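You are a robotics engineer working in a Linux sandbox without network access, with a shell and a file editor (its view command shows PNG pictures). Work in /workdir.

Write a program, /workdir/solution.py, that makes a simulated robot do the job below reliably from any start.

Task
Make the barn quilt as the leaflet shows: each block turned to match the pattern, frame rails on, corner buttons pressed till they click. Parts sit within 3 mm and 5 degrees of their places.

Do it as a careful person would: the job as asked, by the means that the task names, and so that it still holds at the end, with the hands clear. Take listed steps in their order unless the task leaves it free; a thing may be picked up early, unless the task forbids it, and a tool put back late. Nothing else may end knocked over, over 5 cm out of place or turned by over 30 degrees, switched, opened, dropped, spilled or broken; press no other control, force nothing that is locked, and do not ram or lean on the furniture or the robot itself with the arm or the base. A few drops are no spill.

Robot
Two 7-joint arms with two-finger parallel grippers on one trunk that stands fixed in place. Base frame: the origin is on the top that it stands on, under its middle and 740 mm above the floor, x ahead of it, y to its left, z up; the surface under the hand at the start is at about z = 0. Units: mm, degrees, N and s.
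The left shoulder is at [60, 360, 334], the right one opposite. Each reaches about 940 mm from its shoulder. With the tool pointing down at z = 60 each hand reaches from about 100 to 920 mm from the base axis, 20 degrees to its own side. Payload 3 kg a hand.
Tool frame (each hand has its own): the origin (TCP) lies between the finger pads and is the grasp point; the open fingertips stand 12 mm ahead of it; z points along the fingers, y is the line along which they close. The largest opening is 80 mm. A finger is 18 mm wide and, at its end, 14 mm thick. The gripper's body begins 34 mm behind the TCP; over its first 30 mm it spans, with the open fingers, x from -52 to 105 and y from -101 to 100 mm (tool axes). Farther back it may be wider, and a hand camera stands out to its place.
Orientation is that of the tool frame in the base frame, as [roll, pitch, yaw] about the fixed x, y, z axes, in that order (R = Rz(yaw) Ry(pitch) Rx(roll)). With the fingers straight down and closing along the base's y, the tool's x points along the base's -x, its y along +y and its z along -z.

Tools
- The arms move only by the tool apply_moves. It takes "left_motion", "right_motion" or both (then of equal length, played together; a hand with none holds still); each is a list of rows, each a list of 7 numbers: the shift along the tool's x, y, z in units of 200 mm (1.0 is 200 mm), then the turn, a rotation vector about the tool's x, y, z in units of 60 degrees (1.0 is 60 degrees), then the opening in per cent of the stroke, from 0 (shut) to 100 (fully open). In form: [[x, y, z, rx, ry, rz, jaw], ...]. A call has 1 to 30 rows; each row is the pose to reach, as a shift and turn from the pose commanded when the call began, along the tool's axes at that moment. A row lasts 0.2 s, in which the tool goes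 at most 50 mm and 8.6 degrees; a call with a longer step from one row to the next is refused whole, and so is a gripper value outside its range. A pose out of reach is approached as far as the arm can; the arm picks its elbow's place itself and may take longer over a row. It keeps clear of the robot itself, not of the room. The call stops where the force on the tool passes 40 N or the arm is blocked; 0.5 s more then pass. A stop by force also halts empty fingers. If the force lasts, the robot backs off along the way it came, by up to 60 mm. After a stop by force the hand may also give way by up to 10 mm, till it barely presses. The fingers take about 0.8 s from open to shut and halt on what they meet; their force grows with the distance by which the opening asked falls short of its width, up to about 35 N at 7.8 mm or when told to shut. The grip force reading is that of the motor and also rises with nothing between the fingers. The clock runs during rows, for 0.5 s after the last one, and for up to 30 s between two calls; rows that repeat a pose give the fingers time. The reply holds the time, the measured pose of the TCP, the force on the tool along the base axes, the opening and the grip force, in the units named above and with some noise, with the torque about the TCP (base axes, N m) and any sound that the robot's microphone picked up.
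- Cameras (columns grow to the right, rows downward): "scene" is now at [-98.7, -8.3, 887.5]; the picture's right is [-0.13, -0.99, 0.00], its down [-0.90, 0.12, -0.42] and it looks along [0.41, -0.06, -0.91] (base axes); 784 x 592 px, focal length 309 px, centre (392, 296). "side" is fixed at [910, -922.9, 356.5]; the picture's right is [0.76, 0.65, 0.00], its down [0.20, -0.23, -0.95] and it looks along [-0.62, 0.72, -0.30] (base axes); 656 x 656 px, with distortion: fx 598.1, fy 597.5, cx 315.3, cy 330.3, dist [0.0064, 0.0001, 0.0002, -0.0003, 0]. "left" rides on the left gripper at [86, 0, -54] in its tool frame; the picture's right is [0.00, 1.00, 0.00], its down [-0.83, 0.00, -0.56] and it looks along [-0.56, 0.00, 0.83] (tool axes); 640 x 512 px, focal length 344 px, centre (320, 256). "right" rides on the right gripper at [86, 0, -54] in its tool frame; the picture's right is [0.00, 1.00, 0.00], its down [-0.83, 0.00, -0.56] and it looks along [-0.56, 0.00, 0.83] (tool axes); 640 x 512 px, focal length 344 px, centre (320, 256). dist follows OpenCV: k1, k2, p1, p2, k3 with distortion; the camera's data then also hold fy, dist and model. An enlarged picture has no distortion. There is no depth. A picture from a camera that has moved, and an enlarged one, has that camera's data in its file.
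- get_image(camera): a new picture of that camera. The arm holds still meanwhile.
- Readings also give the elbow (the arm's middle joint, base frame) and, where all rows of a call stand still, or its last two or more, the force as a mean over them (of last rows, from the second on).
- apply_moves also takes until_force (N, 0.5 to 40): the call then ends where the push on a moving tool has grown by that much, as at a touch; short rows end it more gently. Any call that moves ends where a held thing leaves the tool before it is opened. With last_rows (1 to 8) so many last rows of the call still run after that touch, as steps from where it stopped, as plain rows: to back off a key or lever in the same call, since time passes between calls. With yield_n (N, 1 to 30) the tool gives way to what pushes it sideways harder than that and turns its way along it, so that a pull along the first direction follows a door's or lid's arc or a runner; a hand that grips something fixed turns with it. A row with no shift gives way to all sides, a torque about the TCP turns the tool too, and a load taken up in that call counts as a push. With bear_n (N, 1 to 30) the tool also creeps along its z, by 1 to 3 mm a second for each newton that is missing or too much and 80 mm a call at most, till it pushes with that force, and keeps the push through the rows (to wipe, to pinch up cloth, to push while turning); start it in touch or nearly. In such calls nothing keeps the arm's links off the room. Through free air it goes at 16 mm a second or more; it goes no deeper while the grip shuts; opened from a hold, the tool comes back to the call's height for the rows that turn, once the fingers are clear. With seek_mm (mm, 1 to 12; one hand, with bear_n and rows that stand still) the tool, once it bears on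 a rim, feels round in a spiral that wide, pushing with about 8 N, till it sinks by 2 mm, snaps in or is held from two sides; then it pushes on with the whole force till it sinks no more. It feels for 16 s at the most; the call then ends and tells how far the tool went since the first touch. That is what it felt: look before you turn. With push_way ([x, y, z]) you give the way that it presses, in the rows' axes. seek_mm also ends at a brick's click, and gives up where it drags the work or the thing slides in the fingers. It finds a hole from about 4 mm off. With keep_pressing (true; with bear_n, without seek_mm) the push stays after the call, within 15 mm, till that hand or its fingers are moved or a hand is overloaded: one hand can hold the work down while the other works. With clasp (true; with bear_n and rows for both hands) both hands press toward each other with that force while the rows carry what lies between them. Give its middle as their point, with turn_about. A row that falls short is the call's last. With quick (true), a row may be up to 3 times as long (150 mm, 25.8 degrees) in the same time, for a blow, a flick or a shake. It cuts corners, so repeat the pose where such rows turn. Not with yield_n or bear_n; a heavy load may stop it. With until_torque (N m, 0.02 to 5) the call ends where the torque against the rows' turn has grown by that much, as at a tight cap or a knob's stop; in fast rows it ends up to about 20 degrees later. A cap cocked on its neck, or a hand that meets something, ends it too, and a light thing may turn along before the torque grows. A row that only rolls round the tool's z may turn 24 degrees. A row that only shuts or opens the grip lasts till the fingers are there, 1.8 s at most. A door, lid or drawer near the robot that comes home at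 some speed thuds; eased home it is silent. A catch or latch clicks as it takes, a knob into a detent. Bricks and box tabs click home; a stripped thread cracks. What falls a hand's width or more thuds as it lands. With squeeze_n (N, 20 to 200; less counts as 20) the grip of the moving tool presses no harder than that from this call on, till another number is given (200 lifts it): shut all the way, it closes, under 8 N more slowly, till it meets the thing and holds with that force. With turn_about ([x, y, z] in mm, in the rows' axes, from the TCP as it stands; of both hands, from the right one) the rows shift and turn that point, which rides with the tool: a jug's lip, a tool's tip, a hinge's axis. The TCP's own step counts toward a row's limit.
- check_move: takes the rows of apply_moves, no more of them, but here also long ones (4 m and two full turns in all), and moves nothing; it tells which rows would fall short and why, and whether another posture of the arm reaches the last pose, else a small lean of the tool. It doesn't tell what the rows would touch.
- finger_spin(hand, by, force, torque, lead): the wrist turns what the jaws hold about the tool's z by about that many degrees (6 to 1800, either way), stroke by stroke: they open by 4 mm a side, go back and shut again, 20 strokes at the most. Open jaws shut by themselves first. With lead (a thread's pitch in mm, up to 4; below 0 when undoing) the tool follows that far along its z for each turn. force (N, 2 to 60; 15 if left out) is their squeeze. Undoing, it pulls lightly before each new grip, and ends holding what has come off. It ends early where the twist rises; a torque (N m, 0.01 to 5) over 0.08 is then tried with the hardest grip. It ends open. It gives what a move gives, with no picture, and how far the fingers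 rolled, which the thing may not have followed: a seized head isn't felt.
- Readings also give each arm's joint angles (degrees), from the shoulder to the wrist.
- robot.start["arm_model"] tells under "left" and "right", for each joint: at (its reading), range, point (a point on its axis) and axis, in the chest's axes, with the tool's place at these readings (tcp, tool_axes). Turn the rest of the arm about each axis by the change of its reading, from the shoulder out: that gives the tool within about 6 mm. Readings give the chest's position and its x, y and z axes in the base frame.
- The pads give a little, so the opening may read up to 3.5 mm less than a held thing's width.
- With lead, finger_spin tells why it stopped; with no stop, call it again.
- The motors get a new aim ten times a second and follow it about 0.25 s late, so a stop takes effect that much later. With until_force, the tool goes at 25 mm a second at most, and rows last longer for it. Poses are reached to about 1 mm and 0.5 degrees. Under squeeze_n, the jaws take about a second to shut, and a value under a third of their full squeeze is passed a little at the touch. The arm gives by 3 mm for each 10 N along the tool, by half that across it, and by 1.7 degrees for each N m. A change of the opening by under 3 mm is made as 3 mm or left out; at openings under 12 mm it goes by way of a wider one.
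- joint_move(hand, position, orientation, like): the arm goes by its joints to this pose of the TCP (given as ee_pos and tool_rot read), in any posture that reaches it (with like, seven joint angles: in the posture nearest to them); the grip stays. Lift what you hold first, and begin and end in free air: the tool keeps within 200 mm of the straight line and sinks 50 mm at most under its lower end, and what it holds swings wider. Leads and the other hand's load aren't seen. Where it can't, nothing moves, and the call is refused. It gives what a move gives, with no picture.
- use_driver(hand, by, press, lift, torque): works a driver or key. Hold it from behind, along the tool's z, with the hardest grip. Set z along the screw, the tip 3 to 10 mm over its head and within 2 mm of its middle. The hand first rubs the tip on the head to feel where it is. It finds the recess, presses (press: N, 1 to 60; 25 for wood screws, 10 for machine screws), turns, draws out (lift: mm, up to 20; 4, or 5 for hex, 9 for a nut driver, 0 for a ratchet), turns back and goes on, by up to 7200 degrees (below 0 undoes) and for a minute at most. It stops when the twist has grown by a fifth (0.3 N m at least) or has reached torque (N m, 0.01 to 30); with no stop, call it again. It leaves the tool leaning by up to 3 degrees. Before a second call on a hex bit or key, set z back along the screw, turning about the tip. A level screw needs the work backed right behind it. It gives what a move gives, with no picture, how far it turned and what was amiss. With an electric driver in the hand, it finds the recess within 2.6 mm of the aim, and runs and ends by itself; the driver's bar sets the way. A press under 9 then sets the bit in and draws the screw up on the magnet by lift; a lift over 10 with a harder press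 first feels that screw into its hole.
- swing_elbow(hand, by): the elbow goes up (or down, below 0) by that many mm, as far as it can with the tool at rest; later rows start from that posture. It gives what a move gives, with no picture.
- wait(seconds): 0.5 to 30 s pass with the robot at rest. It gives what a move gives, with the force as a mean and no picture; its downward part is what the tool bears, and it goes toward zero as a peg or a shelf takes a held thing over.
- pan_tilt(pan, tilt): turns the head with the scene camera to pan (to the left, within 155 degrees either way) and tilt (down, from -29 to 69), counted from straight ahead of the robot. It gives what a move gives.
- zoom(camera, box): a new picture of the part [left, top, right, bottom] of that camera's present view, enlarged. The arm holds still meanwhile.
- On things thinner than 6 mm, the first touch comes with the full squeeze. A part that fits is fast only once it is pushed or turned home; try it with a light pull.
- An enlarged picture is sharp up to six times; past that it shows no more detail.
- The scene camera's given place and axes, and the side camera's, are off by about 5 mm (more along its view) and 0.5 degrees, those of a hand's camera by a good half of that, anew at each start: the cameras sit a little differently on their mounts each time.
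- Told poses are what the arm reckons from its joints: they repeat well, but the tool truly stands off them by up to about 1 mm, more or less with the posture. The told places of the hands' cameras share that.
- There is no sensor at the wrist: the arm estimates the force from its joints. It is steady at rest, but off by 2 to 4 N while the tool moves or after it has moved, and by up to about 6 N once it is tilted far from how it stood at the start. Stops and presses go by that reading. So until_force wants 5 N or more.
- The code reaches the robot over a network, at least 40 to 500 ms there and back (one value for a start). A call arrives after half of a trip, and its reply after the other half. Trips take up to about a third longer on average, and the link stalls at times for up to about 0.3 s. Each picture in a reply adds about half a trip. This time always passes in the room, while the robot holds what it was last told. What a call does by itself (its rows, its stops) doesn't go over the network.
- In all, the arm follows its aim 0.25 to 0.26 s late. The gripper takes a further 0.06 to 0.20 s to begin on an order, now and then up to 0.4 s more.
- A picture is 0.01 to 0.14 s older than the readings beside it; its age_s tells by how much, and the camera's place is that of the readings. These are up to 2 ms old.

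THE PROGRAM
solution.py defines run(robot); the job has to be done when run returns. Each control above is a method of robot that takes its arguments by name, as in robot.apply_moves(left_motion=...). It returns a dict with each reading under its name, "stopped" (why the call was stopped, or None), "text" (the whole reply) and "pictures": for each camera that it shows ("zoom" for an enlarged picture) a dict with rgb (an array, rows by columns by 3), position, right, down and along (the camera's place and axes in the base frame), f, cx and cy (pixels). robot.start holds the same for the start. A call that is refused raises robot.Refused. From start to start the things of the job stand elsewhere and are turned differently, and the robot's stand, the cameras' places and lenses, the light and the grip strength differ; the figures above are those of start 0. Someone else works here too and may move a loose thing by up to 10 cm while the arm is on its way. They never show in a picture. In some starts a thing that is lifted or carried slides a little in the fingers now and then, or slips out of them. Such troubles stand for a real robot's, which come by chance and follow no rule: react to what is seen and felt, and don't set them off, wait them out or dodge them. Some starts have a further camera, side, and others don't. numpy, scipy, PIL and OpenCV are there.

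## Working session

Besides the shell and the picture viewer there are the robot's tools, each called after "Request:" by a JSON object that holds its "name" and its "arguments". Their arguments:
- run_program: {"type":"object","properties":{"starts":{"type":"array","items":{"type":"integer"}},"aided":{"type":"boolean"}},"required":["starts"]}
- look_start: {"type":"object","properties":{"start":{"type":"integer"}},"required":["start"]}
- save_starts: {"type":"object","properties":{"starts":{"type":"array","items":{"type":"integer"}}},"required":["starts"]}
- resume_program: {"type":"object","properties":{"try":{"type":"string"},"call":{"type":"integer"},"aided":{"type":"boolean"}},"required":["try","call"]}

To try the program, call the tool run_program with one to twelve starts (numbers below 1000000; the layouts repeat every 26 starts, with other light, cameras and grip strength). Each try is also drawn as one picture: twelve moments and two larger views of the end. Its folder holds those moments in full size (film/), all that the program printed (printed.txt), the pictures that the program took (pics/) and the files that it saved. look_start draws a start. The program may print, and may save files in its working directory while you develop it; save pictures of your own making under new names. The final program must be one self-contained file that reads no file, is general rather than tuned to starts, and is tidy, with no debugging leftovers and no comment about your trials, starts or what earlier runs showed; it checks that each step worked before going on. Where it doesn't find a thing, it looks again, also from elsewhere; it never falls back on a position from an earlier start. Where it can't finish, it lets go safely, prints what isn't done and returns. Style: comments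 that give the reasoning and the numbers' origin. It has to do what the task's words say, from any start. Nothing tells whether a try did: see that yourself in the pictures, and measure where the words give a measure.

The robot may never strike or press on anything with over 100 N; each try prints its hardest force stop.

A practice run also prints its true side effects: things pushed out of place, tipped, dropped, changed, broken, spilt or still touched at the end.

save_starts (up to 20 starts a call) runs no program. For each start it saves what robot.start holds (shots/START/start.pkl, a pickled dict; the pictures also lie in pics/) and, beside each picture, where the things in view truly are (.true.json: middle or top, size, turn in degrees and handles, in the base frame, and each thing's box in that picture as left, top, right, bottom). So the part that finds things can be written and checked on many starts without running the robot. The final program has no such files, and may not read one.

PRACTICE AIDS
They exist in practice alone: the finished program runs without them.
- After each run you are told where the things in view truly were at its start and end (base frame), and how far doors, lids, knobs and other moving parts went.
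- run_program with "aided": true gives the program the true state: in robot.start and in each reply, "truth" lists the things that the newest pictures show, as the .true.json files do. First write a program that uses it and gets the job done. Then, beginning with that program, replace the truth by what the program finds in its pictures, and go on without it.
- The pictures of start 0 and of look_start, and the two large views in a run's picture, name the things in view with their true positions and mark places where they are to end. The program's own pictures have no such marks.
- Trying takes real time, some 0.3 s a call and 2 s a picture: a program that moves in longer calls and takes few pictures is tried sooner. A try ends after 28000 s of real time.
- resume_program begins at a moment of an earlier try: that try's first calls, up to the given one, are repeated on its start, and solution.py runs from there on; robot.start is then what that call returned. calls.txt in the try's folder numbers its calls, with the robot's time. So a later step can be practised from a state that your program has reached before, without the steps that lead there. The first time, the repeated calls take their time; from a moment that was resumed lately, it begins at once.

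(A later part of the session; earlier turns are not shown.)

```bash
cd /workdir; python - <<'E'
exec(open('/workdir/dev/sub.py').read())
sub('f_plan.py','''    if off_bases(skin, 3).min() > 0:
        return [], q
    sides = [side for radius in (10, 20, 30, 45) for side in circle(radius, 1.5, sides=12) if off_bases(skin + side, 5).min() > 0]
''','''    if off_bases(skin, 4).min() > 0:
        return [], q
    sides = [side for radius in (15, 25, 35, 50) for side in circle(radius, 1.5, sides=12) if off_bases(skin + side, 8).min() > 0]
''')
import re,glob
for f in glob.glob('/workdir/src/*.py'):
    s=open(f).read()
    s=re.sub(r'(?m)^(\s+print\("(held counts|miss|down|seek|press|share|stray|worth|socket|inspect)".*)$',r'\1  # DEBUG',s)
    open(f,'w').write(s)
open('/workdir/dev/build.sh','w').write('''cd /workdir; if [ "$1" = final ]; then cat src/[a-z]_*.py | grep -v "# DEBUG$" > solution.py; else cat src/[a-z]_*.py dev/z_debug.py > solution.py; fi; python -c "import ast;ast.parse(open('solution.py').read())"; wc -l solution.py\n''')
E
grep -n "print(" src/*.py | cut -c1-100; cat src/a_base.py; sed -n 36,140p src/e_room.py
```

```text
src/a_base.py:103:def footprint(points):
src/a_base.py:109:    return cv2.intersectConvexConvex(footprint(points), footprint(others))[0]
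src/b_kit.py:55:        return np.array([cv2.pointPolygonTest(footprint(self.patch), tuple(p[:2]), T
src/d_vision.py:417:    print("worth", bred, fitted, [(round(fit.share, 2), round(lean_of(fit.T))) f
src/d_vision.py:435:    print("socket", facing, np.median(light[:6]) / max(np.median(light[6:]), 1),
src/h_map.py:35:        size, area = cv2.intersectConvexConvex(footprint(self.room.area(15)), footpr
src/h_map.py:121:            cv2.fillConvexPoly(bare, np.int32(np.rint((footprint(points) - self.nod
src/i_job.py:18:        print(f"{self.rig.reading['time_s']:.0f} s: {text}")
src/i_job.py:167:                print("stray", kind.name, T is not None and (T[:3, 3], lean_of(T), 
src/i_job.py:289:        print("held counts", fit.count, slid.count, fit.visible, step_of(inverse(fi
src/i_job.py:371:            print("miss", miss, "grasp", plan.grasp[:3, 3], fit and (fit.share, fit
src/i_job.py:394:            print("down", self.held_pose()[2, 3], (end @ inverse(self.holding.grasp
src/i_job.py:397:                print("seek", rig.reading["text"][-300:])  # DEBUG
src/i_job.py:416:            print("press", force, height, rig.reading[hand + "_contact_force"], cli
src/i_job.py:425:        print("share", share)  # DEBUG
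src/i_job.py:614:        print("inspect", np.round(shares, 2).tolist())  # DEBUG
"""Assemble the barn quilt on its backing board, in the order of the leaflet.

The head camera gives a rough map of the table.  Each part is then measured with a hand camera,
taken by a grasp that a model of the arms finds reachable both where the part lies and at its
place, measured again in the fingers against the board, set down, pressed home and checked.
Lengths are in mm, angles in degrees, forces in N; poses are 4 x 4 matrices in the base frame.
"""
import copy
import functools
import itertools
import re

import cv2
import numpy as np
from scipy.spatial.transform import Rotation

RANDOM = np.random.default_rng(0)


class Setback(Exception):
    """A step did not work; the job looks again and goes on another way."""


# ---------------------------------------------------------------------------------- geometry

def pose(position=(0, 0, 0), rotation=None):
    T = np.eye(4)
    T[:3, 3] = position
    if rotation is not None:
        T[:3, :3] = rotation
    return T


def shift(x=0.0, y=0.0, z=0.0):
    return pose((x, y, z))


def turn(axis, degrees):
    """A turn about axis 0, 1 or 2 (x, y, z); an array of angles gives a stack of poses."""
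    angle = np.radians(degrees)
    i, j = (axis + 1) % 3, (axis + 2) % 3
    T = np.zeros(np.shape(angle) + (4, 4))
    T[..., axis, axis] = T[..., 3, 3] = 1
    T[..., i, i] = T[..., j, j] = np.cos(angle)
    T[..., j, i] = np.sin(angle)
    T[..., i, j] = -np.sin(angle)
    return T


def flat(x, y, yaw, z=0.0):
    """The pose of something that lies level."""
    return shift(x, y, z) @ turn(2, yaw)


def nudge(step):
    """The pose of a small step: three shifts, then a rotation vector in radians."""
    return pose(step[:3], Rotation.from_rotvec(step[3:]).as_matrix())


def step_of(T):
    return np.r_[T[:3, 3], Rotation.from_matrix(T[:3, :3]).as_rotvec()]


def inverse(T):
    return np.linalg.inv(T)


def apply(T, points):
    """Points (n x 3) carried by one pose or by a stack of them."""
    return points @ np.swapaxes(T[..., :3, :3], -1, -2) + T[..., None, :3, 3]


def yaw_of(T):
    return np.degrees(np.arctan2(T[..., 1, 0], T[..., 0, 0]))


def lean_of(T):
    return np.degrees(np.arccos(np.clip(T[2, 2], -1, 1)))


def wrap(angle, period=360.0):
    return (angle + period / 2) % period - period / 2


def gap(A, B):
    """How far apart two poses are over the table."""
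    return float(np.hypot(*(A[:2, 3] - B[:2, 3])))


def angle_between(A, B):
    return np.degrees(np.linalg.norm(step_of(inverse(A) @ B)[3:]))


def pose_distance(A, B):
    """One measure for shift and turn, in which 10 degrees count as 20 mm."""
    return np.linalg.norm((A - B)[..., :3, :] * [80, 80, 80, 1], axis=(-1, -2))


def levelled(T, z=0.0):
    return flat(*T[:2, 3], yaw_of(T), z)


def footprint(points):
    return cv2.convexHull(np.float32(points[:, :2]))


def overlap(points, others):
    """The area of the table that two convex solids both cover."""
    return cv2.intersectConvexConvex(footprint(points), footprint(others))[0]


def lattice(*axes):
    return np.array(list(itertools.product(*axes)), float)


def box_corners(half_x, half_y, *heights):
    return lattice((-half_x, half_x), (-half_y, half_y), heights)


def circle(radius, *heights, sides=20):
    angle = np.linspace(0, 2 * np.pi, sides, endpoint=False)
    return np.vstack([np.c_[radius * np.cos(angle), radius * np.sin(angle), np.full(sides, z)]
                      for z in heights])

def hide_robot(view, postures, own=None):
    """Hide the mast and the arms; of the hand that carries the camera only the fingers show."""
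    view.hide(circle(MAST_FOOT_RADIUS + 5, 0, MAST_FOOT_TOP + 5))
    view.hide(circle(40, MAST_FOOT_TOP, 105))
    view.hide(PLATE_MIDDLE + lattice(*[(-1, 1)] * 3) * (PLATE_HALF + 5))
    pole = POLE_FOOT + np.arange(100, 790, 25)[:, None] * POLE_AXIS
    view.hide((pole[:, None] + circle(POLE_RADIUS + 5, 0, sides=8)).reshape(-1, 3))
    for hand, q in postures.items():
        view.hide(circle(BASE_PLATE_RADIUS, 0, 15) + [*SHOULDERS[hand], 0])
        frames = link_frames(hand, q)
        shown = BALL_LINK < (5 if hand == own else 9)
        view.hide_balls(ball_centres(hand, frames)[shown], BALL_RADIUS[shown] + 6)
        if hand != own:
            view.hide(apply(frames[8], finger_points(STROKE + 10)))


def hide_fingers(view, opening):
    """Hide the camera's own fingers, with 1.5 mm to spare and more while its mount is in doubt."""
    spare = 1.5 if view.camera.calibrated else 6.0
    tool = view.told @ inverse(CAMERA)
    pad = lattice((-FINGER_HALF - spare, FINGER_HALF + spare), (-spare - 1.5, FINGER_THICK + spare), (FINGERTIP + spare, -10))
    root = np.r_[pad[pad[:, 2] < 0] * [1, 1, 0.3], lattice((-11 - spare, 13 + spare), (5 - spare, 40 + spare), (-30, -45))]
    for side, piece in itertools.product((1, -1), (pad, root)):
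        view.hide(apply(tool, (piece + [0, opening / 2, 0]) * [1, side, 1]))


class Room:
    """The things that stay: the table, the wall behind it, the leaflet and other clutter."""

    def __init__(self, view):
        self.eye = view.T[:3, 3]
        self.table, self.half = self.find_table(view)
        self.leaflet = self.find_leaflet(view)
        self.clutter = np.zeros((0, 3))

    def find_clutter(self, view):
        """With the kit hidden in the view: what covers the table both at its surface and 50 mm
        up is some tall thing.  It is kept as the middles of a layer of balls."""
        nodes, tall = grid_over(self.area(25), 8.0)
        for z in (0, 50):
            other = ~np.isin(view.labels_at(nodes + [0, 0, z]), (TABLE, UNSEEN))
            tall &= cv2.blur(np.float32(other), (5, 5)) > 0.55
        self.clutter = nodes[::3, ::3][opened(tall, 4)[::3, ::3] > 0] + [0, 0, 70]

    def area(self, margin=0.0):
        return apply(self.table, box_corners(*(self.half - margin), 0))[:, :2]

    @staticmethod
    def find_table(view):
        """The rectangle round the table's colour that lies along most of its visible border.
        Its x axis points across it, to the wall."""
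        nodes, _ = grid_over(np.array([(-700, -1100), (1200, 1000)]), 6.0)
        labels = view.labels_at(nodes)
        _, patches, sizes, _ = cv2.connectedComponentsWithStats(opened(labels == TABLE, 5))
        table = (patches > 0) & (sizes[patches, cv2.CC_STAT_AREA] > 300)
        if table.sum() < 5000:
            raise Setback("the table is not to be seen")
        rim = table & (cv2.erode(np.uint8(table), np.ones((3, 3))) == 0)
        true_edge = cv2.dilate(np.uint8((labels != TABLE) & (labels != UNSEEN)), np.ones((3, 3)))[rim] > 0
        yaws = np.arange(-45, 45, 0.5)
        turned = apply(turn(2, -yaws), nodes[rim])[..., :2]
        low, high = turned.min(1, keepdims=True), turned.max(1, keepdims=True)
        k = np.exp(-np.minimum(turned - low, high - turned).min(2) / 8)[:, true_edge].sum(1).argmax()
        middle, half = (low + high)[k, 0] / 2, (high - low)[k, 0] / 2
        T = turn(2, yaws[k]) @ shift(*middle)
        return (T, half) if half[0] < half[1] else (T @ turn(2, -np.copysign(90, yaws[k])), half[::-1])

    def find_leaflet(self, view):
        """The sheet's white border with table beside it and below it; it stands near the wall."""
        across = np.linspace(-1, 1, 15)[:, None] * [0, LEAFLET_HALF - 7, 0]
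        sides = np.vstack([share * SLOPE + [[0, -1, 0], [0, 1, 0]] * np.array(LEAFLET_HALF) for share in np.linspace(0.05, 0.5, 8)])
        border = np.r_[across + 0.035 * SLOPE, sides * [1, 0.97, 1]]
        beside = np.r_[across - [9, 0, 0], sides * [1, 1.04, 1]]
        table = np.r_[votes(len(border), white=1.0, table=-1.0), votes(len(beside), white=-0.5, table=1.0)]
        wall = self.half[0]
        centres = apply(self.table, lattice(np.arange(wall - 380, wall - 120, 9), np.arange(-350, 350, 12), [0]))
        yaws = yaw_of(self.table) + np.arange(-24, 25, 3.0)
        for _ in range(2):      # a coarse and a fine search; the fine one takes the middle of the best
            scores, best = best_turns(view, np.r_[border, beside], table, centres, yaws)
            top = scores >= scores.max() - 0.01
            found = flat(*centres[top, :2].mean(0), best[top].mean())
            centres = apply(found, lattice(np.arange(-12, 13, 2), np.arange(-21, 22, 3), [0]))
            yaws = yaw_of(found) + np.arange(-3, 3.1, 0.5)
        if scores.max() < 0.3:
            raise Setback("the leaflet is not to be seen")
        return found

    def clearance(self, points):
        """How far points are from these things and the mast, beyond a margin for each of them
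        that covers the doubt of its place."""
        x, y, z = np.moveaxis(points, -1, 0)
        wall = self.half[0] - (points - self.table[:3, 3]) @ self.table[:3, 0] - 30
        u, v, _ = np.moveaxis((points - self.leaflet[:3, 3]) @ self.leaflet[:3, :3], -1, 0)
        front = np.maximum((z * LEAFLET_BACK - u * LEAFLET_TOP) / np.linalg.norm(SLOPE), z - LEAFLET_TOP)
        leaflet = outside(front, np.abs(v) - LEAFLET_HALF) - 15
        foot = outside(np.hypot(x, y) - MAST_FOOT_RADIUS, z - MAST_FOOT_TOP) - 3
        plate = outside(*np.moveaxis(np.abs(points - PLATE_MIDDLE) - PLATE_HALF, -1, 0)) - 4
        pole = np.hypot(y, (points - POLE_FOOT) @ np.cross(POLE_AXIS, [0, 1, 0])) - POLE_RADIUS - 16
        gaps = [wall, leaflet, foot, plate, pole]
        if len(self.clutter):
            gaps.append(ball_gaps(points, self.clutter, 60.0))
        return np.min(gaps, 0)
```

```bash
cd /workdir; bash dev/build.sh; bash dev/par.sh 17 22; (nohup bash -c 'bash dev/par.sh $(seq 0 25) > /tmp/fake_all.txt 2>&1; TROUBLE=1 SEED=3 bash dev/par.sh $(seq 0 25) > /tmp/fake_tr.txt 2>&1' >/dev/null 2>&1 &)
```

```text
2491 solution.py
17 OK t=639 cpu=67 e=0.6   SLIDE, Rb, Rf 
22 OK t=721 cpu=82 e=0.9   Rr, Rb, Rr, SLIDE, Rr, Rf 
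```

Request:
{"name": "run_program", "arguments": {"starts": [43,70,74,58,50,51,62,55], "aided": true}}

```text
start 43: the program ran to its end; ended at 764 s after 553 calls; force stops 0; side effects: none; picture: runs/017_start43/film.png
truly, at the start (base frame, mm): quilt backing board middle [241.0, -108.0, 14.0], turned -71.0 degrees; yellow block middle [301.0, 143.0, 10.0], turned -75.0 degrees; blue striped block middle [173.0, 79.0, 10.0], turned 27.0 degrees; blue striped block middle [287.0, 279.0, 10.0], turned -105.0 degrees; blue striped block middle [472.0, 145.0, 10.0], turned 85.0 degrees; blue striped block middle [137.0, 253.0, 10.0], turned 176.0 degrees; red triangle block middle [489.0, 246.0, 10.0], turned 79.0 degrees; red triangle block middle [175.0, 178.0, 10.0], turned -72.0 degrees; red triangle block middle [287.0, 66.0, 10.0], turned 172.0 degrees; red triangle block middle [384.0, 93.0, 10.0], turned 28.0 degrees; green frame rail middle [256.0, -269.0, 10.0], turned 2.0 degrees; green frame rail middle [208.0, -328.0, 10.0], turned 0.0 degrees; green frame rail middle [268.0, -397.0, 10.0], turned -7.0 degrees; green frame rail middle [217.0, -489.0, 10.0], turned -16.0 degrees; white corner button middle [392.0, -269.0, 16.0], turned -119.0 degrees; white corner button middle [342.0, -320.0, 16.0], turned -98.0 degrees
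truly, at the end (base frame, mm): quilt backing board middle [272.0, -93.0, 14.0], turned -71.0 degrees; yellow block middle [272.0, -93.0, 22.0], turned -71.0 degrees; blue striped block middle [319.0, -77.0, 22.0], turned 109.0 degrees; blue striped block middle [256.0, -46.0, 22.0], turned -161.0 degrees; blue striped block middle [224.0, -109.0, 22.0], turned -71.0 degrees; blue striped block middle [288.0, -140.0, 22.0], turned 19.0 degrees; red triangle block middle [241.0, -157.0, 22.0], turned 19.0 degrees; red triangle block middle [208.0, -62.0, 22.0], turned -71.0 degrees; red triangle block middle [303.0, -30.0, 22.0], turned -161.0 degrees; red triangle block middle [335.0, -124.0, 22.0], turned 109.0 degrees; green frame rail middle [300.0, -176.0, 22.0], turned 19.0 degrees; green frame rail middle [189.0, -122.0, 22.0], turned 109.0 degrees; green frame rail middle [243.0, -10.0, 22.0], turned 19.0 degrees; green frame rail middle [355.0, -64.0, 22.0], turned 109.0 degrees; white corner button middle [383.0, -147.0, 28.0], turned -100.0 degrees; white corner button middle [161.0, -39.0, 28.0], turned -80.0 degrees
real 2665 cpu 73

start 70: the program ran to its end; ended at 852 s after 560 calls; force stops 0; side effects: none; picture: runs/017_start70/film.png
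truly, at the start (base frame, mm): quilt backing board middle [274.0, -87.0, 14.0], turned -92.0 degrees; yellow block middle [311.0, 145.0, 10.0], turned -83.0 degrees; blue striped block middle [122.0, 16.0, 10.0], turned -5.0 degrees; blue striped block middle [305.0, 239.0, 10.0], turned -104.0 degrees; blue striped block middle [450.0, 164.0, 10.0], turned 117.0 degrees; blue striped block middle [83.0, 238.0, 10.0], turned 147.0 degrees; red triangle block middle [442.0, 261.0, 10.0], turned 125.0 degrees; red triangle block middle [224.0, 176.0, 10.0], turned -124.0 degrees; red triangle block middle [200.0, 76.0, 10.0], turned 165.0 degrees; red triangle block middle [387.0, 82.0, 10.0], turned 15.0 degrees; green frame rail middle [177.0, -262.0, 10.0], turned 23.0 degrees; green frame rail middle [254.0, -335.0, 10.0], turned -4.0 degrees; green frame rail middle [232.0, -395.0, 10.0], turned -6.0 degrees; green frame rail middle [222.0, -474.0, 10.0], turned 14.0 degrees; white corner button middle [316.0, -258.0, 16.0], turned -123.0 degrees; white corner button middle [405.0, -230.0, 16.0], turned -71.0 degrees
truly, at the end (base frame, mm): quilt backing board middle [271.0, -88.0, 14.0], turned -92.0 degrees; yellow block middle [271.0, -88.0, 22.0], turned -92.0 degrees; blue striped block middle [270.0, -138.0, 22.0], turned -2.0 degrees; blue striped block middle [321.0, -90.0, 22.0], turned 88.0 degrees; blue striped block middle [273.0, -38.0, 22.0], turned 178.0 degrees; blue striped block middle [221.0, -87.0, 22.0], turned -92.0 degrees; red triangle block middle [220.0, -136.0, 22.0], turned -1.0 degrees; red triangle block middle [320.0, -140.0, 22.0], turned 88.0 degrees; red triangle block middle [323.0, -40.0, 22.0], turned 178.0 degrees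; red triangle block middle [223.0, -37.0, 22.0], turned -92.0 degrees; green frame rail middle [184.0, -85.0, 22.0], turned 88.0 degrees; green frame rail middle [269.0, -176.0, 22.0], turned -2.0 degrees; green frame rail middle [274.0, -1.0, 22.0], turned -2.0 degrees; green frame rail middle [359.0, -91.0, 22.0], turned 88.0 degrees; white corner button middle [186.0, 2.0, 28.0], turned 1.0 degrees; white corner button middle [356.0, -178.0, 28.0], turned -77.0 degrees
real 3066 cpu 76

start 74: the program ran to its end; ended at 1005 s after 681 calls; force stops 1, the hardest at 40 N; side effects: none; picture: runs/017_start74/film.png
truly, at the start (base frame, mm): quilt backing board middle [296.0, -255.0, 14.0], turned -100.0 degrees; yellow block middle [289.0, 21.0, 10.0], turned -88.0 degrees; blue striped block middle [130.0, -180.0, 10.0], turned -33.0 degrees; blue striped block middle [282.0, 134.0, 10.0], turned -83.0 degrees; blue striped block middle [437.0, -12.0, 10.0], turned 90.0 degrees; blue striped block middle [204.0, 111.0, 10.0], turned -157.0 degrees; red triangle block middle [396.0, 75.0, 10.0], turned 79.0 degrees; red triangle block middle [100.0, -42.0, 10.0], turned -82.0 degrees; red triangle block middle [279.0, -56.0, 10.0], turned 179.0 degrees; red triangle block middle [345.0, -87.0, 10.0], turned -3.0 degrees; green frame rail middle [192.0, -420.0, 10.0], turned 2.0 degrees; green frame rail middle [238.0, -476.0, 10.0], turned -5.0 degrees; green frame rail middle [268.0, -552.0, 10.0], turned -1.0 degrees; green frame rail middle [162.0, -616.0, 10.0], turned 10.0 degrees; white corner button middle [323.0, -411.0, 16.0], turned -74.0 degrees; white corner button middle [433.0, -433.0, 16.0], turned -71.0 degrees
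truly, at the end (base frame, mm): quilt backing board middle [296.0, -135.0, 14.0], turned -112.0 degrees; yellow block middle [296.0, -135.0, 22.0], turned -112.0 degrees; blue striped block middle [277.0, -181.0, 22.0], turned -22.0 degrees; blue striped block middle [250.0, -116.0, 22.0], turned -112.0 degrees; blue striped block middle [342.0, -154.0, 22.0], turned 68.0 degrees; blue striped block middle [315.0, -89.0, 22.0], turned 158.0 degrees; red triangle block middle [362.0, -107.0, 22.0], turned 157.0 degrees; red triangle block middle [231.0, -162.0, 22.0], turned -22.0 degrees; red triangle block middle [269.0, -70.0, 22.0], turned -112.0 degrees; red triangle block middle [324.0, -200.0, 22.0], turned 68.0 degrees; green frame rail middle [263.0, -216.0, 22.0], turned -22.0 degrees; green frame rail middle [330.0, -54.0, 22.0], turned -22.0 degrees; green frame rail middle [377.0, -168.0, 22.0], turned 68.0 degrees; green frame rail middle [215.0, -101.0, 22.0], turned 67.0 degrees; white corner button middle [182.0, -182.0, 28.0], turned -9.0 degrees; white corner button middle [410.0, -87.0, 28.0], turned -64.0 degrees
real 3668 cpu 96

start 58: the program ran to its end; ended at 811 s after 558 calls; force stops 0; side effects: none; picture: runs/017_start58/film.png
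truly, at the start (base frame, mm): quilt backing board middle [256.0, -210.0, 14.0], turned -88.0 degrees; yellow block middle [288.0, 48.0, 10.0], turned -80.0 degrees; blue striped block middle [120.0, -40.0, 10.0], turned 17.0 degrees; blue striped block middle [307.0, 158.0, 10.0], turned -105.0 degrees; blue striped block middle [386.0, 54.0, 10.0], turned 112.0 degrees; blue striped block middle [182.0, 179.0, 10.0], turned -175.0 degrees; red triangle block middle [391.0, 174.0, 10.0], turned 117.0 degrees; red triangle block middle [178.0, 80.0, 10.0], turned -86.0 degrees; red triangle block middle [292.0, -28.0, 10.0], turned 177.0 degrees; red triangle block middle [392.0, -42.0, 10.0], turned -27.0 degrees; green frame rail middle [224.0, -360.0, 10.0], turned -1.0 degrees; green frame rail middle [195.0, -435.0, 10.0], turned -4.0 degrees; green frame rail middle [256.0, -484.0, 10.0], turned -3.0 degrees; green frame rail middle [243.0, -562.0, 10.0], turned 2.0 degrees; white corner button middle [419.0, -394.0, 16.0], turned -70.0 degrees; white corner button middle [371.0, -344.0, 16.0], turned -73.0 degrees
truly, at the end (base frame, mm): quilt backing board middle [334.0, -162.0, 14.0], turned -87.0 degrees; yellow block middle [334.0, -162.0, 22.0], turned -87.0 degrees; blue striped block middle [284.0, -165.0, 22.0], turned -87.0 degrees; blue striped block middle [336.0, -212.0, 22.0], turned 3.0 degrees; blue striped block middle [383.0, -160.0, 22.0], turned 93.0 degrees; blue striped block middle [331.0, -112.0, 22.0], turned -177.0 degrees; red triangle block middle [286.0, -214.0, 22.0], turned 3.0 degrees; red triangle block middle [386.0, -210.0, 22.0], turned 93.0 degrees; red triangle block middle [381.0, -110.0, 22.0], turned -177.0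 degrees; red triangle block middle [281.0, -115.0, 22.0], turned -87.0 degrees; green frame rail middle [421.0, -158.0, 22.0], turned 93.0 degrees; green frame rail middle [246.0, -166.0, 22.0], turned 93.0 degrees; green frame rail middle [329.0, -75.0, 22.0], turned 3.0 degrees; green frame rail middle [338.0, -249.0, 22.0], turned 3.0 degrees; white corner button middle [425.0, -245.0, 28.0], turned -39.0 degrees; white corner button middle [417.0, -70.0, 28.0], turned -41.0 degrees
real 2892 cpu 77

start 50: the program ran to its end; ended at 862 s after 553 calls; force stops 0; side effects: none; picture: runs/017_start50/film.png
truly, at the start (base frame, mm): quilt backing board middle [258.0, -211.0, 14.0], turned -101.0 degrees; yellow block middle [293.0, 44.0, 10.0], turned -67.0 degrees; blue striped block middle [150.0, -38.0, 10.0], turned -4.0 degrees; blue striped block middle [287.0, 163.0, 10.0], turned -77.0 degrees; blue striped block middle [397.0, 43.0, 10.0], turned 93.0 degrees; blue striped block middle [160.0, 157.0, 10.0], turned -170.0 degrees; red triangle block middle [474.0, 40.0, 10.0], turned 111.0 degrees; red triangle block middle [177.0, 73.0, 10.0], turned -110.0 degrees; red triangle block middle [264.0, -49.0, 10.0], turned -176.0 degrees; red triangle block middle [350.0, -48.0, 10.0], turned -11.0 degrees; green frame rail middle [249.0, -377.0, 10.0], turned -5.0 degrees; green frame rail middle [216.0, -442.0, 10.0], turned 0.0 degrees; green frame rail middle [243.0, -498.0, 10.0], turned -1.0 degrees; green frame rail middle [254.0, -580.0, 10.0], turned -2.0 degrees; white corner button middle [376.0, -374.0, 16.0], turned -111.0 degrees; white corner button middle [338.0, -434.0, 16.0], turned -67.0 degrees
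truly, at the end (base frame, mm): quilt backing board middle [317.0, -151.0, 14.0], turned -113.0 degrees; yellow block middle [317.0, -151.0, 22.0], turned -23.0 degrees; blue striped block middle [297.0, -197.0, 22.0], turned -23.0 degrees; blue striped block middle [271.0, -131.0, 22.0], turned -114.0 degrees; blue striped block middle [337.0, -105.0, 22.0], turned 157.0 degrees; blue striped block middle [363.0, -171.0, 22.0], turned 67.0 degrees; red triangle block middle [343.0, -217.0, 22.0], turned 67.0 degrees; red triangle block middle [291.0, -85.0, 22.0], turned -113.0 degrees; red triangle block middle [383.0, -125.0, 22.0], turned 157.0 degrees; red triangle block middle [252.0, -177.0, 22.0], turned -23.0 degrees; green frame rail middle [237.0, -116.0, 22.0], turned 67.0 degrees; green frame rail middle [398.0, -186.0, 22.0], turned 67.0 degrees; green frame rail middle [282.0, -231.0, 22.0], turned -23.0 degrees; green frame rail middle [352.0, -71.0, 22.0], turned -24.0 degrees; white corner button middle [363.0, -266.0, 28.0], turned -105.0 degrees; white corner button middle [272.0, -36.0, 28.0], turned -59.0 degrees
real 2993 cpu 79

start 51: the program ran to its end; ended at 836 s after 574 calls; force stops 2, the hardest at 40 N; side effects: none; picture: runs/017_start51/film.png
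truly, at the start (base frame, mm): quilt backing board middle [333.0, -271.0, 14.0], turned -43.0 degrees; yellow block middle [177.0, -26.0, 10.0], turned -39.0 degrees; blue striped block middle [120.0, -215.0, 10.0], turned 70.0 degrees; blue striped block middle [127.0, 35.0, 10.0], turned -48.0 degrees; blue striped block middle [231.0, 36.0, 10.0], turned 140.0 degrees; blue striped block middle [38.0, -126.0, 10.0], turned -128.0 degrees; red triangle block middle [268.0, 149.0, 10.0], turned 124.0 degrees; red triangle block middle [149.0, -124.0, 10.0], turned -35.0 degrees; red triangle block middle [234.0, -89.0, 10.0], turned -118.0 degrees; red triangle block middle [389.0, -74.0, 10.0], turned 34.0 degrees; green frame rail middle [429.0, -377.0, 10.0], turned 52.0 degrees; green frame rail middle [497.0, -405.0, 10.0], turned 46.0 degrees; green frame rail middle [510.0, -464.0, 10.0], turned 44.0 degrees; green frame rail middle [537.0, -568.0, 10.0], turned 45.0 degrees; white corner button middle [558.0, -253.0, 16.0], turned -71.0 degrees; white corner button middle [524.0, -295.0, 16.0], turned -34.0 degrees
truly, at the end (base frame, mm): quilt backing board middle [383.0, -261.0, 14.0], turned -43.0 degrees; yellow block middle [383.0, -261.0, 22.0], turned -133.0 degrees; blue striped block middle [347.0, -227.0, 22.0], turned -133.0 degrees; blue striped block middle [420.0, -295.0, 22.0], turned 47.0 degrees; blue striped block middle [417.0, -224.0, 22.0], turned 137.0 degrees; blue striped block middle [349.0, -298.0, 22.0], turned -43.0 degrees; red triangle block middle [386.0, -331.0, 22.0], turned 47.0 degrees; red triangle block middle [313.0, -263.0, 22.0], turned -43.0 degrees; red triangle block middle [381.0, -191.0, 22.0], turned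 -133.0 degrees; red triangle block middle [454.0, -258.0, 22.0], turned 137.0 degrees; green frame rail middle [324.0, -325.0, 22.0], turned 137.0 degrees; green frame rail middle [447.0, -321.0, 22.0], turned 47.0 degrees; green frame rail middle [443.0, -197.0, 22.0], turned 137.0 degrees; green frame rail middle [320.0, -201.0, 22.0], turned 47.0 degrees; white corner button middle [379.0, -137.0, 28.0], turned -55.0 degrees; white corner button middle [507.0, -257.0, 28.0], turned -17.0 degrees
real 3120 cpu 73

start 62: the program ran to its end; ended at 818 s after 568 calls; force stops 0; side effects: none; picture: runs/017_start62/film.png
truly, at the start (base frame, mm): quilt backing board middle [240.0, -201.0, 14.0], turned -79.0 degrees; yellow block middle [293.0, 57.0, 10.0], turned -85.0 degrees; blue striped block middle [203.0, -26.0, 10.0], turned -15.0 degrees; blue striped block middle [288.0, 134.0, 10.0], turned -88.0 degrees; blue striped block middle [401.0, 60.0, 10.0], turned 100.0 degrees; blue striped block middle [203.0, 156.0, 10.0], turned -170.0 degrees; red triangle block middle [481.0, 148.0, 10.0], turned 55.0 degrees; red triangle block middle [140.0, 63.0, 10.0], turned -110.0 degrees; red triangle block middle [290.0, -31.0, 10.0], turned 161.0 degrees; red triangle block middle [409.0, -111.0, 10.0], turned -29.0 degrees; green frame rail middle [264.0, -374.0, 10.0], turned 0.0 degrees; green frame rail middle [190.0, -426.0, 10.0], turned 10.0 degrees; green frame rail middle [239.0, -496.0, 10.0], turned 3.0 degrees; green frame rail middle [221.0, -583.0, 10.0], turned -21.0 degrees; white corner button middle [302.0, -431.0, 16.0], turned -56.0 degrees; white corner button middle [421.0, -362.0, 16.0], turned -65.0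 degrees
truly, at the end (base frame, mm): quilt backing board middle [256.0, -81.0, 14.0], turned -91.0 degrees; yellow block middle [256.0, -81.0, 22.0], turned -91.0 degrees; blue striped block middle [255.0, -130.0, 22.0], turned -1.0 degrees; blue striped block middle [206.0, -80.0, 22.0], turned -91.0 degrees; blue striped block middle [306.0, -81.0, 22.0], turned 89.0 degrees; blue striped block middle [257.0, -31.0, 22.0], turned 179.0 degrees; red triangle block middle [205.0, -130.0, 22.0], turned -1.0 degrees; red triangle block middle [305.0, -131.0, 22.0], turned 89.0 degrees; red triangle block middle [206.0, -30.0, 22.0], turned -91.0 degrees; red triangle block middle [306.0, -31.0, 22.0], turned 179.0 degrees; green frame rail middle [343.0, -82.0, 22.0], turned 89.0 degrees; green frame rail middle [168.0, -79.0, 22.0], turned 89.0 degrees; green frame rail middle [255.0, -168.0, 22.0], turned -1.0 degrees; green frame rail middle [257.0, 7.0, 22.0], turned -1.0 degrees; white corner button middle [167.0, -167.0, 28.0], turned 5.0 degrees; white corner button middle [344.0, 6.0, 28.0], turned -12.0 degrees
real 2866 cpu 70

start 55: the program did not end by itself; ended at 320 s after 159 calls; force stops 0; side effects: none; picture: runs/017_start55/film.png
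truly, at the start (base frame, mm): quilt backing board middle [249.0, -124.0, 14.0], turned -94.0 degrees; yellow block middle [296.0, 146.0, 10.0], turned -97.0 degrees; blue striped block middle [212.0, 84.0, 10.0], turned 11.0 degrees; blue striped block middle [304.0, 279.0, 10.0], turned -122.0 degrees; blue striped block middle [425.0, 160.0, 10.0], turned 59.0 degrees; blue striped block middle [124.0, 247.0, 10.0], turned -149.0 degrees; red triangle block middle [513.0, 216.0, 10.0], turned 124.0 degrees; red triangle block middle [90.0, 142.0, 10.0], turned -80.0 degrees; red triangle block middle [294.0, 64.0, 10.0], turned 179.0 degrees; red triangle block middle [426.0, 35.0, 10.0], turned 5.0 degrees; green frame rail middle [226.0, -281.0, 10.0], turned 3.0 degrees; green frame rail middle [253.0, -337.0, 10.0], turned -5.0 degrees; green frame rail middle [226.0, -388.0, 10.0], turned 1.0 degrees; green frame rail middle [172.0, -460.0, 10.0], turned 15.0 degrees; white corner button middle [337.0, -288.0, 16.0], turned -71.0 degrees; white corner button middle [431.0, -319.0, 16.0], turned -76.0 degrees
truly, at the end (base frame, mm): quilt backing board middle [263.0, -95.0, 14.0], turned -94.0 degrees; yellow block middle [263.0, -95.0, 22.0], turned -94.0 degrees; blue striped block middle [313.0, -98.0, 22.0], turned 86.0 degrees; blue striped block middle [214.0, -91.0, 22.0], turned -94.0 degrees; blue striped block middle [267.0, -45.0, 22.0], turned 176.0 degrees; blue striped block middle [124.0, 247.0, 10.0], turned -149.0 degrees; red triangle block middle [513.0, 216.0, 10.0], turned 124.0 degrees; red triangle block middle [90.0, 142.0, 10.0], turned -80.0 degrees; red triangle block middle [294.0, 64.0, 10.0], turned 179.0 degrees; red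 triangle block middle [426.0, 35.0, 10.0], turned 5.0 degrees; green frame rail middle [226.0, -281.0, 10.0], turned 3.0 degrees; green frame rail middle [253.0, -337.0, 10.0], turned -5.0 degrees; green frame rail middle [226.0, -388.0, 10.0], turned 1.0 degrees; green frame rail middle [172.0, -460.0, 10.0], turned 15.0 degrees; white corner button middle [337.0, -288.0, 16.0], turned -71.0 degrees; white corner button middle [431.0, -319.0, 16.0], turned -76.0 degrees
```

```bash
cd /workdir; ls runs/017_start55; tail -5 runs/017_start55/printed.txt | cut -c1-300; tail -8 runs/017_start55/calls.txt | cut -c1-300; tail -8 runs/017_start55/log.txt | cut -c1-200; ls -l --time-style=full-iso runs/017_start55/ runs/017_start55/pics | tail -4; ls -l --time-style=full-iso runs/017_start*/film.png; for s in 43 70 74 58 50 51 62 55; do echo "== $s"; grep -E "^\[[0-9]+\] [0-9]+ s:" runs/017_start$s/log.txt | grep -v "is in place" | cut -c1-200; done; sed -i "s#runs/0\*_start#runs/017_start#" /tmp/rb.py; python /tmp/rb.py; grep -v " OK " /tmp/fake_all.txt /tmp/fake_tr.txt | cut -c1-250; wc -l /tmp/fake_all.txt /tmp/fake_tr.txt; grep -c HOOK /tmp/fake_all.txt /tmp/fake_tr.txt; free -m; df -h /workdir | tail -1
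```

```text
calls.txt
film
film.png
log.txt
pics
printed.txt
solution.py
152 307.9 s apply_moves
153 309.0 s apply_moves
154 311.1 s apply_moves
155 315.0 s apply_moves
156 316.1 s apply_moves
157 317.7 s apply_moves
158 319.3 s wait
159 319.8 s get_image
[147] held counts 141 141 147 [ 0.1  0.   0.2  0.1 -0.1 -0. ]
[147] miss [ 0.4  0.3 17. ] grasp [ 0.3 -0.1 21.2] (0.7214765100671141, array([264. , -94.1,   0. ]), -4.043991682309003)
[150] held counts 144 144 147 [ 0.1  0.   0.1  0.  -0.1 -0. ]
[150] miss [0.2 0.3 0.4] grasp [ 0.1 -0.5 21.1] (0.8571428571428571, array([263.7, -94.4,   0.7]), -4.117265019910043)
[151] down 19.630049281686123 19.888258510244384 [-2.5, 0.3, 0.8]
[155] press 9 0.5716453820168823 [-1.3, 0.9, -0.1] False
[159] share 1.0
[159] 319 s: a blue striped block is in place
-rw-r--r-- 1 agent agent    194 1970-01-01 00:00:00.000000000 +0000 177_right.json
-rw-r--r-- 1 agent agent 357468 1970-01-01 00:00:00.000000000 +0000 177_right.png
-rw-r--r-- 1 agent agent    196 1970-01-01 00:00:00.000000000 +0000 187_right.json
-rw-r--r-- 1 agent agent 359666 1970-01-01 00:00:00.000000000 +0000 187_right.png
-rw-r--r-- 1 agent agent 1336127 1970-01-01 00:00:00.000000000 +0000 runs/017_start43/film.png
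-rw-r--r-- 1 agent agent 1399474 1970-01-01 00:00:00.000000000 +0000 runs/017_start50/film.png
-rw-r--r-- 1 agent agent 1333953 1970-01-01 00:00:00.000000000 +0000 runs/017_start51/film.png
-rw-r--r-- 1 agent agent 1253591 1970-01-01 00:00:00.000000000 +0000 runs/017_start55/film.png
-rw-r--r-- 1 agent agent 1313427 1970-01-01 00:00:00.000000000 +0000 runs/017_start58/film.png
-rw-r--r-- 1 agent agent 1326843 1970-01-01 00:00:00.000000000 +0000 runs/017_start62/film.png
-rw-r--r-- 1 agent agent 1308924 1970-01-01 00:00:00.000000000 +0000 runs/017_start70/film.png
-rw-r--r-- 1 agent agent 1352767 1970-01-01 00:00:00.000000000 +0000 runs/017_start74/film.png
== 43
[54] 72 s: the board is slid into easy reach
[177] 238 s: the right hand has set a blue striped block aside
[412] 571 s: the right hand has set a frame rail aside
[553] 763 s: the quilt is finished
== 70
[140] 202 s: no blue striped block can be reached
[170] 252 s: the right hand has set a blue striped block aside
[411] 627 s: the right hand has set a frame rail aside
[560] 852 s: the quilt is finished
== 74
[44] 70 s: the right hand has set a red triangle block aside
[63] 98 s: the right hand has set a red triangle block aside
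[83] 124 s: the board is slid into easy reach
[145] 211 s: a part has slipped out of the fingers
[177] 268 s: the right hand has set a blue striped block aside
[270] 398 s: a part has slipped out of the fingers
[406] 606 s: a part has slipped out of the fingers
[509] 764 s: the thing is not where it was
[528] 790 s: the right hand has set a frame rail aside
[647] 960 s: the thing is not where it was
[681] 1005 s: the quilt is finished
== 58
[43] 67 s: the right hand has set a red triangle block aside
[62] 90 s: the board is slid into easy reach
[393] 571 s: the right arm does not stand as planned
[414] 605 s: the right hand has set a frame rail aside
[558] 811 s: the quilt is finished
== 50
[43] 73 s: the right hand has set a red triangle block aside
[63] 108 s: the right hand has set a red triangle block aside
[83] 134 s: the board is slid into easy reach
[553] 861 s: the quilt is finished
== 51
[43] 69 s: the right hand has set a frame rail aside
[63] 92 s: the board is slid into easy reach
[164] 244 s: the right hand has set a blue striped block aside
[211] 320 s: the right hand has set a blue striped block aside
[574] 835 s: the quilt is finished
== 62
[43] 68 s: the right hand has set a blue striped block aside
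[62] 96 s: the right hand has set a red triangle block aside
[82] 121 s: the board is slid into easy reach
[424] 607 s: the right hand has set a frame rail aside
[568] 818 s: the quilt is finished
== 55
[55] 119 s: the board is slid into easy reach
017_start43 400 408 r 76 off 17 tilt 0 [59.0, 79.0]
017_start50 387 394 r 115 off 16 tilt 0 [58.0, 79.0]
017_start50 414 422 r 107 off 33 tilt 0 [65.0, 86.0]
017_start58 363 370 r 89 off 32 tilt 1 [65.0, 87.0]
017_start58 404 410 r 84 off 16 tilt 0 [58.0, 78.0]
017_start62 414 420 r 86 off 15 tilt 3 [53.0, 80.0]
017_start70 320 326 r 120 off 1 tilt 0 [80.0, 101.0]
017_start70 346 353 r 100 off 17 tilt 0 [58.0, 78.0]
017_start70 400 407 r 78 off 17 tilt 0 [58.0, 79.0]
017_start74 518 524 r 76 off 16 tilt 0 [58.0, 78.0]
  26 /tmp/fake_all.txt
  26 /tmp/fake_tr.txt
  52 total
/tmp/fake_all.txt:0
/tmp/fake_tr.txt:0
               total        used        free      shared  buff/cache   available
Mem:            3984         431        2768          13        1029        3553
Swap:              0           0           0
/dev/vda        252G  6.3G   75G   8% /
```

```bash
cd /workdir; cat > dev/mem.py <<'E'
exec(open('/workdir/dev/sim.py').read().split("if __name__")[0])
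import tracemalloc,resource,functools as ft
peaks={}
def watch(owner,name):
    f=owner[name] if isinstance(owner,dict) else getattr(owner,name)
    def g(*a,**k):
        c0,p0=tracemalloc.get_traced_memory();stack.append(0);tracemalloc.reset_peak()
        try: return f(*a,**k)
        finally:
            p=max(tracemalloc.get_traced_memory()[1],stack.pop());peaks[name]=max(peaks.get(name,0),(p-c0)/1e6)
            if stack: stack[-1]=max(stack[-1],p,p0)
            peaks['held']=max(peaks.get('held',0),c0/1e6)
    if isinstance(owner,dict): owner[name]=g
    else: setattr(owner,name,g)
stack=[]
for n in 'plan_transfer picks serves plan_slide find_board find_parts find_stray calibrate best_turns carry_way'.split(): watch(globals(),n)
for n in 'route passable solve descend viewpoints stops_between carry way_out'.split(): watch(Motion,n)
for n in 'choose_parking head_views prepare'.split(): watch(Scout,n)
for n in 'survey free_spots odd_spots blind_spot'.split(): watch(Map,n)
watch(Room,'__init__')
tracemalloc.start()
one(int(sys.argv[1]),0,Trouble(int(sys.argv[1])) if len(sys.argv)>2 else None)
print({k:round(v) for k,v in sorted(peaks.items(),key=lambda x:-x[1])},'rss',resource.getrusage(resource.RUSAGE_SELF).ru_maxrss//1024)
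E
(python dev/mem.py 3 | cut -c1-700 &  python dev/mem.py 18 t | cut -c1-700; wait)
```

```text
3 OK t=644 cpu=170 e=1.7   SLIDE, Rb, Rf 
{'route': 411, 'passable': 411, 'prepare': 96, 'head_views': 95, 'held': 58, 'stops_between': 40, 'survey': 29, 'plan_transfer': 29, 'find_parts': 28, '__init__': 28, 'descend': 26, 'calibrate': 25, 'find_board': 25, 'best_turns': 25, 'serves': 13, 'picks': 8, 'solve': 8, 'choose_parking': 7, 'carry_way': 6, 'plan_slide': 2, 'viewpoints': 2, 'way_out': 2, 'carry': 2, 'free_spots': 0} rss 552
18 OK t=849 cpu=235 e=1.5  ['fell yellow block 35->24', 'fell yellow block 40->24', 'corners', 'fell blue striped block 50->0'] #1 a part has slipped out of fingers, #2 fingers met something on way down, Ry, #4 a part has slipped out of fingers, #5 fingers met something on way down, Ry, #11 a part has slipped out of fingers, Rb, Rf 
{'prepare': 96, 'head_views': 95, 'find_stray': 62, 'held': 58, 'plan_transfer': 30, 'survey': 29, 'find_parts': 28, '__init__': 28, 'descend': 26, 'best_turns': 25, 'calibrate': 25, 'find_board': 25, 'picks': 20, 'solve': 20, 'serves': 13, 'choose_parking': 7, 'carry_way': 6, 'viewpoints': 4, 'route': 3, 'passable': 3, 'way_out': 2, 'carry': 1, 'free_spots': 0} rss 185
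```

```bash
cd /workdir; python - <<'E'
exec(open('/workdir/dev/sub.py').read())
sub('f_plan.py','''        """Which of the straight moves of the joints from postures A to B keep the least gaps."""
        clear = np.ones(len(A), bool)
        for stride in (20, 3):      # degrees; the coarse pass sorts out most at little cost
            if clear.any():
                start, step = A[clear, None], (B - A)[clear, None]
                shares = np.linspace(0, 1, 3 + int((np.abs(step) * JOINT_EFFORT).max() / stride))
                clear[clear] = (self.in_free_air(start + shares[:, None] * step) > least).all((1, 2))
        return clear
''','''        """Which of the straight moves of the joints from postures A to B keep the least gaps.
        A posture's gaps take about 70 kB to work out, so the moves are tried in batches."""
        clear = np.ones(len(A), bool)
        for stride in (20, 3):      # degrees; the coarse pass sorts out most at little cost
            todo = np.flatnonzero(clear)
            for batch in (todo[first:first + 2 * stride] for first in range(0, len(todo), 2 * stride)):
                start, step = A[batch, None], (B - A)[batch, None]
                shares = np.linspace(0, 1, 3 + int((np.abs(step) * JOINT_EFFORT).max() / stride))
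                clear[batch] = (self.in_free_air(start + shares[:, None] * step) > least).all((1, 2))
        return clear
''')
E
(python dev/mem.py 3 | cut -c1-400 &  python dev/mem.py 14 t | cut -c1-500; wait); cut -c1-210 /tmp/fake_tr.txt; python dev/stops.py 017_start74 017_start51 | cut -c1-220
```

```text
3 OK t=644 cpu=220 e=1.7   SLIDE, Rb, Rf 
{'prepare': 96, 'head_views': 95, 'held': 58, 'route': 40, 'stops_between': 40, 'survey': 29, 'plan_transfer': 29, 'find_parts': 28, '__init__': 28, 'descend': 26, 'calibrate': 25, 'find_board': 25, 'best_turns': 25, 'passable': 24, 'serves': 13, 'picks': 8, 'solve': 8, 'choose_parking': 7, 'carry_way': 6, 'plan_slide': 2, 'viewpoints': 2, 'way_out': 2, 'carry': 2, 'free_spots': 0} rss 186
14 OK t=760 cpu=378 e=1.2  ['fell blue striped block 50->0', 'fell blue striped block 79->0', 'fell blue striped block 48->0'] SLIDE, #4 a part has slipped out of fingers, Rb, Rc 
{'prepare': 96, 'head_views': 95, 'find_stray': 62, 'held': 59, 'route': 40, 'stops_between': 40, 'survey': 33, 'find_parts': 33, '__init__': 31, 'plan_transfer': 27, 'descend': 26, 'find_board': 26, 'best_turns': 25, 'calibrate': 25, 'passable': 24, 'picks': 19, 'solve': 19, 'serves': 13, 'choose_parking': 7, 'viewpoints': 4, 'plan_slide': 2, 'carry_way': 2, 'way_out': 2, 'carry': 2, 'free_spots': 1} rss 186
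1 OK t=841 cpu=202 e=1.3  ['fell blue striped block 55->20', 'fell blue striped block 33->24', 'fell blue striped block 39->24'] #3 a part has slipped out of fingers, Rb, Rb, #8 a part has slipped out of finger
0 OK t=804 cpu=206 e=2.1 (-6.0, 496, {'room': (-6, [64, -40, 114])}, ['move_aside', 'take', 'move', 'call', 'apply_moves'], [36, 0, 45, -168, -24, 155, 29], [-50, -18, 0, -75, 0, 57, 0]) ['fell yellow block 46-
2 OK t=698 cpu=91 e=1.5  ['fell blue striped block 49->24', 'fell blue striped block 50->20', 'fell blue striped block 50->0'] SLIDE, #3 a part has slipped out of fingers, Rb, #6 a part has slipped out of finge
3 OK t=808 cpu=105 e=1.2  ['fell yellow block 34->24', 'fell yellow block 50->24', 'fell yellow block 50->31'] SLIDE, #2 a part has slipped out of fingers, #3 fingers met something on way down, #4 a part has sl
4 OK t=744 cpu=91 e=1.4 (-4.5, 294, {'loadroom': (-4,)}, ['travel', 'swing', 'joint_move', 'call', 'joint_move'], [80, 16, 3, -135, 5, 122, 52], [-25, -18, 0, -75, 0, 57, 0]) ['fell yellow block 50->20', 'fell 
5 OK t=680 cpu=87 e=1.3  ['fell frame rail 50->0', 'fell frame rail 50->0'] #1 a part has slipped out of fingers, SLIDE, Rb, #12 a part has slipped out of fingers 
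7 OK t=739 cpu=99 e=1.5  ['fell red triangle block 50->32', 'CRASH t=235', 'fell red triangle block 49->24', 'fell red triangle block 59->24'] Rb, #7 a part has slipped out of fingers, Rr, #10 a part has slippe
6 OK t=780 cpu=114 e=1.7  ['fell red triangle block 42->24', 'fell frame rail 65->32', 'fell frame rail 50->32'] Rr, SLIDE, #11 a part has slipped out of fingers, Rr, #16 a part has slipped out of fingers, Rf, 
8 OK t=774 cpu=110 e=1.7  ['fell blue striped block 34->24', 'fell blue striped block 50->31', 'fell blue striped block 49->0'] SLIDE, #3 a part has slipped out of fingers, #4 blue striped block does not sit in
9 OK t=874 cpu=124 e=1.4  ['fell blue striped block 80->32', 'fell blue striped block 50->32', 'CRASH t=189', 'fell blue striped block 50->0'] Rc, SLIDE, #4 a part has slipped out of fingers, Rb, #6 a part has 
10 OK t=891 cpu=101 e=0.7  ['fell blue striped block 39->24', 'fell blue striped block 50->12', 'fell frame rail 37->0', 'seek'] Rr, Rr, SLIDE, #6 a part has slipped out of fingers, #7 blue striped block does n
11 OK t=800 cpu=90 e=1.0  ['fell blue striped block 50->24', 'fell blue striped block 49->0', 'fell frame rail 49->31'] Rr, Rr, SLIDE, #8 a part has slipped out of fingers, #9 blue striped block does not sit in
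13 OK t=727 cpu=79 e=1.1 (-5.3, 444, {'room': (4, [39, -8, 203]), 'loadroom': (-5,)}, ['travel', 'swing', 'joint_move', 'call', 'joint_move'], [81, -5, 4, -167, 90, 155, 83], [-50, -18, 0, -75, 0, 57, 0]) ['fel
12 OK t=744 cpu=85 e=0.8 (-6.0, 264, {'self': (2, [85, -176, 335]), 'fore': (-5,)}, ['free_hands', 'let_go', 'move', 'call', 'apply_moves'], [13, -14, 44, -173, -114, 186, -1], [-50, -18, 0, -75, 0, 57, 0]) ['f
14 OK t=797 cpu=143 e=1.1  ['fell blue striped block 50->20', 'fell blue striped block 50->0', 'fell blue striped block 80->24', 'corners'] SLIDE, #3 a part has slipped out of fingers, Rb, #5 a part has slipped
15 OK t=915 cpu=144 e=1.2  ['fell blue striped block 50->0', 'fell blue striped block 45->24', 'fell red triangle block 50->0'] Ry, Rr, Rr, SLIDE, #7 a part has slipped out of fingers, Rb, #11 a part has slippe
16 OK t=766 cpu=108 e=1.7 (-11.5, 393, {'loadroom': (-11,)}, ['travel', 'swing', 'joint_move', 'call', 'joint_move'], [88, -4, -3, -166, 132, 151, 63], [-50, -18, 0, -75, 0, 57, 0]) ['fell red triangle block 37
17 OK t=932 cpu=119 e=2.0  ['fell red triangle block 35->24', 'fell red triangle block 50->32', 'CRASH t=318', 'fell red triangle block 50->0'] SLIDE, Rb, #8 a part has slipped out of fingers, #9 red triangle b
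18 OK t=720 cpu=91 e=1.5  ['fell blue striped block 41->0', 'corners', 'fell blue striped block 48->0', 'fell red triangle block 50->0'] #4 a part has slipped out of fingers, Rf 
19 OK t=767 cpu=124 e=1.8  ['fell blue striped block 65->0', 'fell blue striped block 50->32', 'corners', 'fell red triangle block 65->12'] SLIDE, #5 a part has slipped out of fingers, Rb, #7 a part has slipped
20 OK t=656 cpu=71 e=1.4  ['fell blue striped block 65->0', 'fell blue striped block 41->0'] #1 a part has slipped out of fingers 
21 OK t=888 cpu=110 e=2.1  ['fell red triangle block 50->12', 'fell red triangle block 50->0', 'fell blue striped block 50->20'] Ry, Rb, #3 a part has slipped out of fingers, Rr, #5 a part has slipped out of fi
22 OK t=820 cpu=103 e=0.9  ['fell red triangle block 50->0', 'fell red triangle block 37->0', 'fell blue striped block 50->32'] Rr, #2 a part has slipped out of fingers, Rr, SLIDE, Rb, #11 a part has slipped ou
23 OK t=835 cpu=119 e=1.2  ['fell blue striped block 50->20', 'fell blue striped block 50->0', 'short', 'fell red triangle block 41->24'] SLIDE, #3 a part has slipped out of fingers, Rb, Rb, #8 a part has slipp
24 OK t=817 cpu=111 e=1.4  ['fell red triangle block 50->20', 'fell blue striped block 50->32', 'fell red triangle block 51->0'] Rr, #2 a part has slipped out of fingers, Lr, SLIDE, #7 a part has slipped out of
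25 OK t=853 cpu=114 e=1.1  ['fell yellow block 49->20', 'fell blue striped block 50->32', 'fell red triangle block 50->32'] Rf, Rc, SLIDE, #4 a part has slipped out of fingers, Ry, #8 a part has slipped out of 
017_start74 145 apply_moves None stopped in row 14 (right hand): the held thing left the tool; the commanded pose is now the measured one
017_start74 270 apply_moves None stopped in row 6 (right hand): the held thing left the tool; the commanded pose is now the measured one
017_start74 357 apply_moves 9 stops so far: 1, the hardest at 40 N | stopped in row 19 (right hand): the force on the tool passed its limit at 40 N (the readings are from after th
017_start74 406 apply_moves None stopped in row 7 (right hand): the held thing left the tool; the commanded pose is now the measured one
017_start51 421 apply_moves None stops so far: 1, the hardest at 40 N | stopped in row 3 (right hand): the force on the tool passed its limit at 40 N (the readings are from after the
017_start51 453 apply_moves 9 stops so far: 2, the hardest at 40 N | stopped in row 18 (right hand): the force on the tool passed its limit at 40 N (the readings are from after th
```

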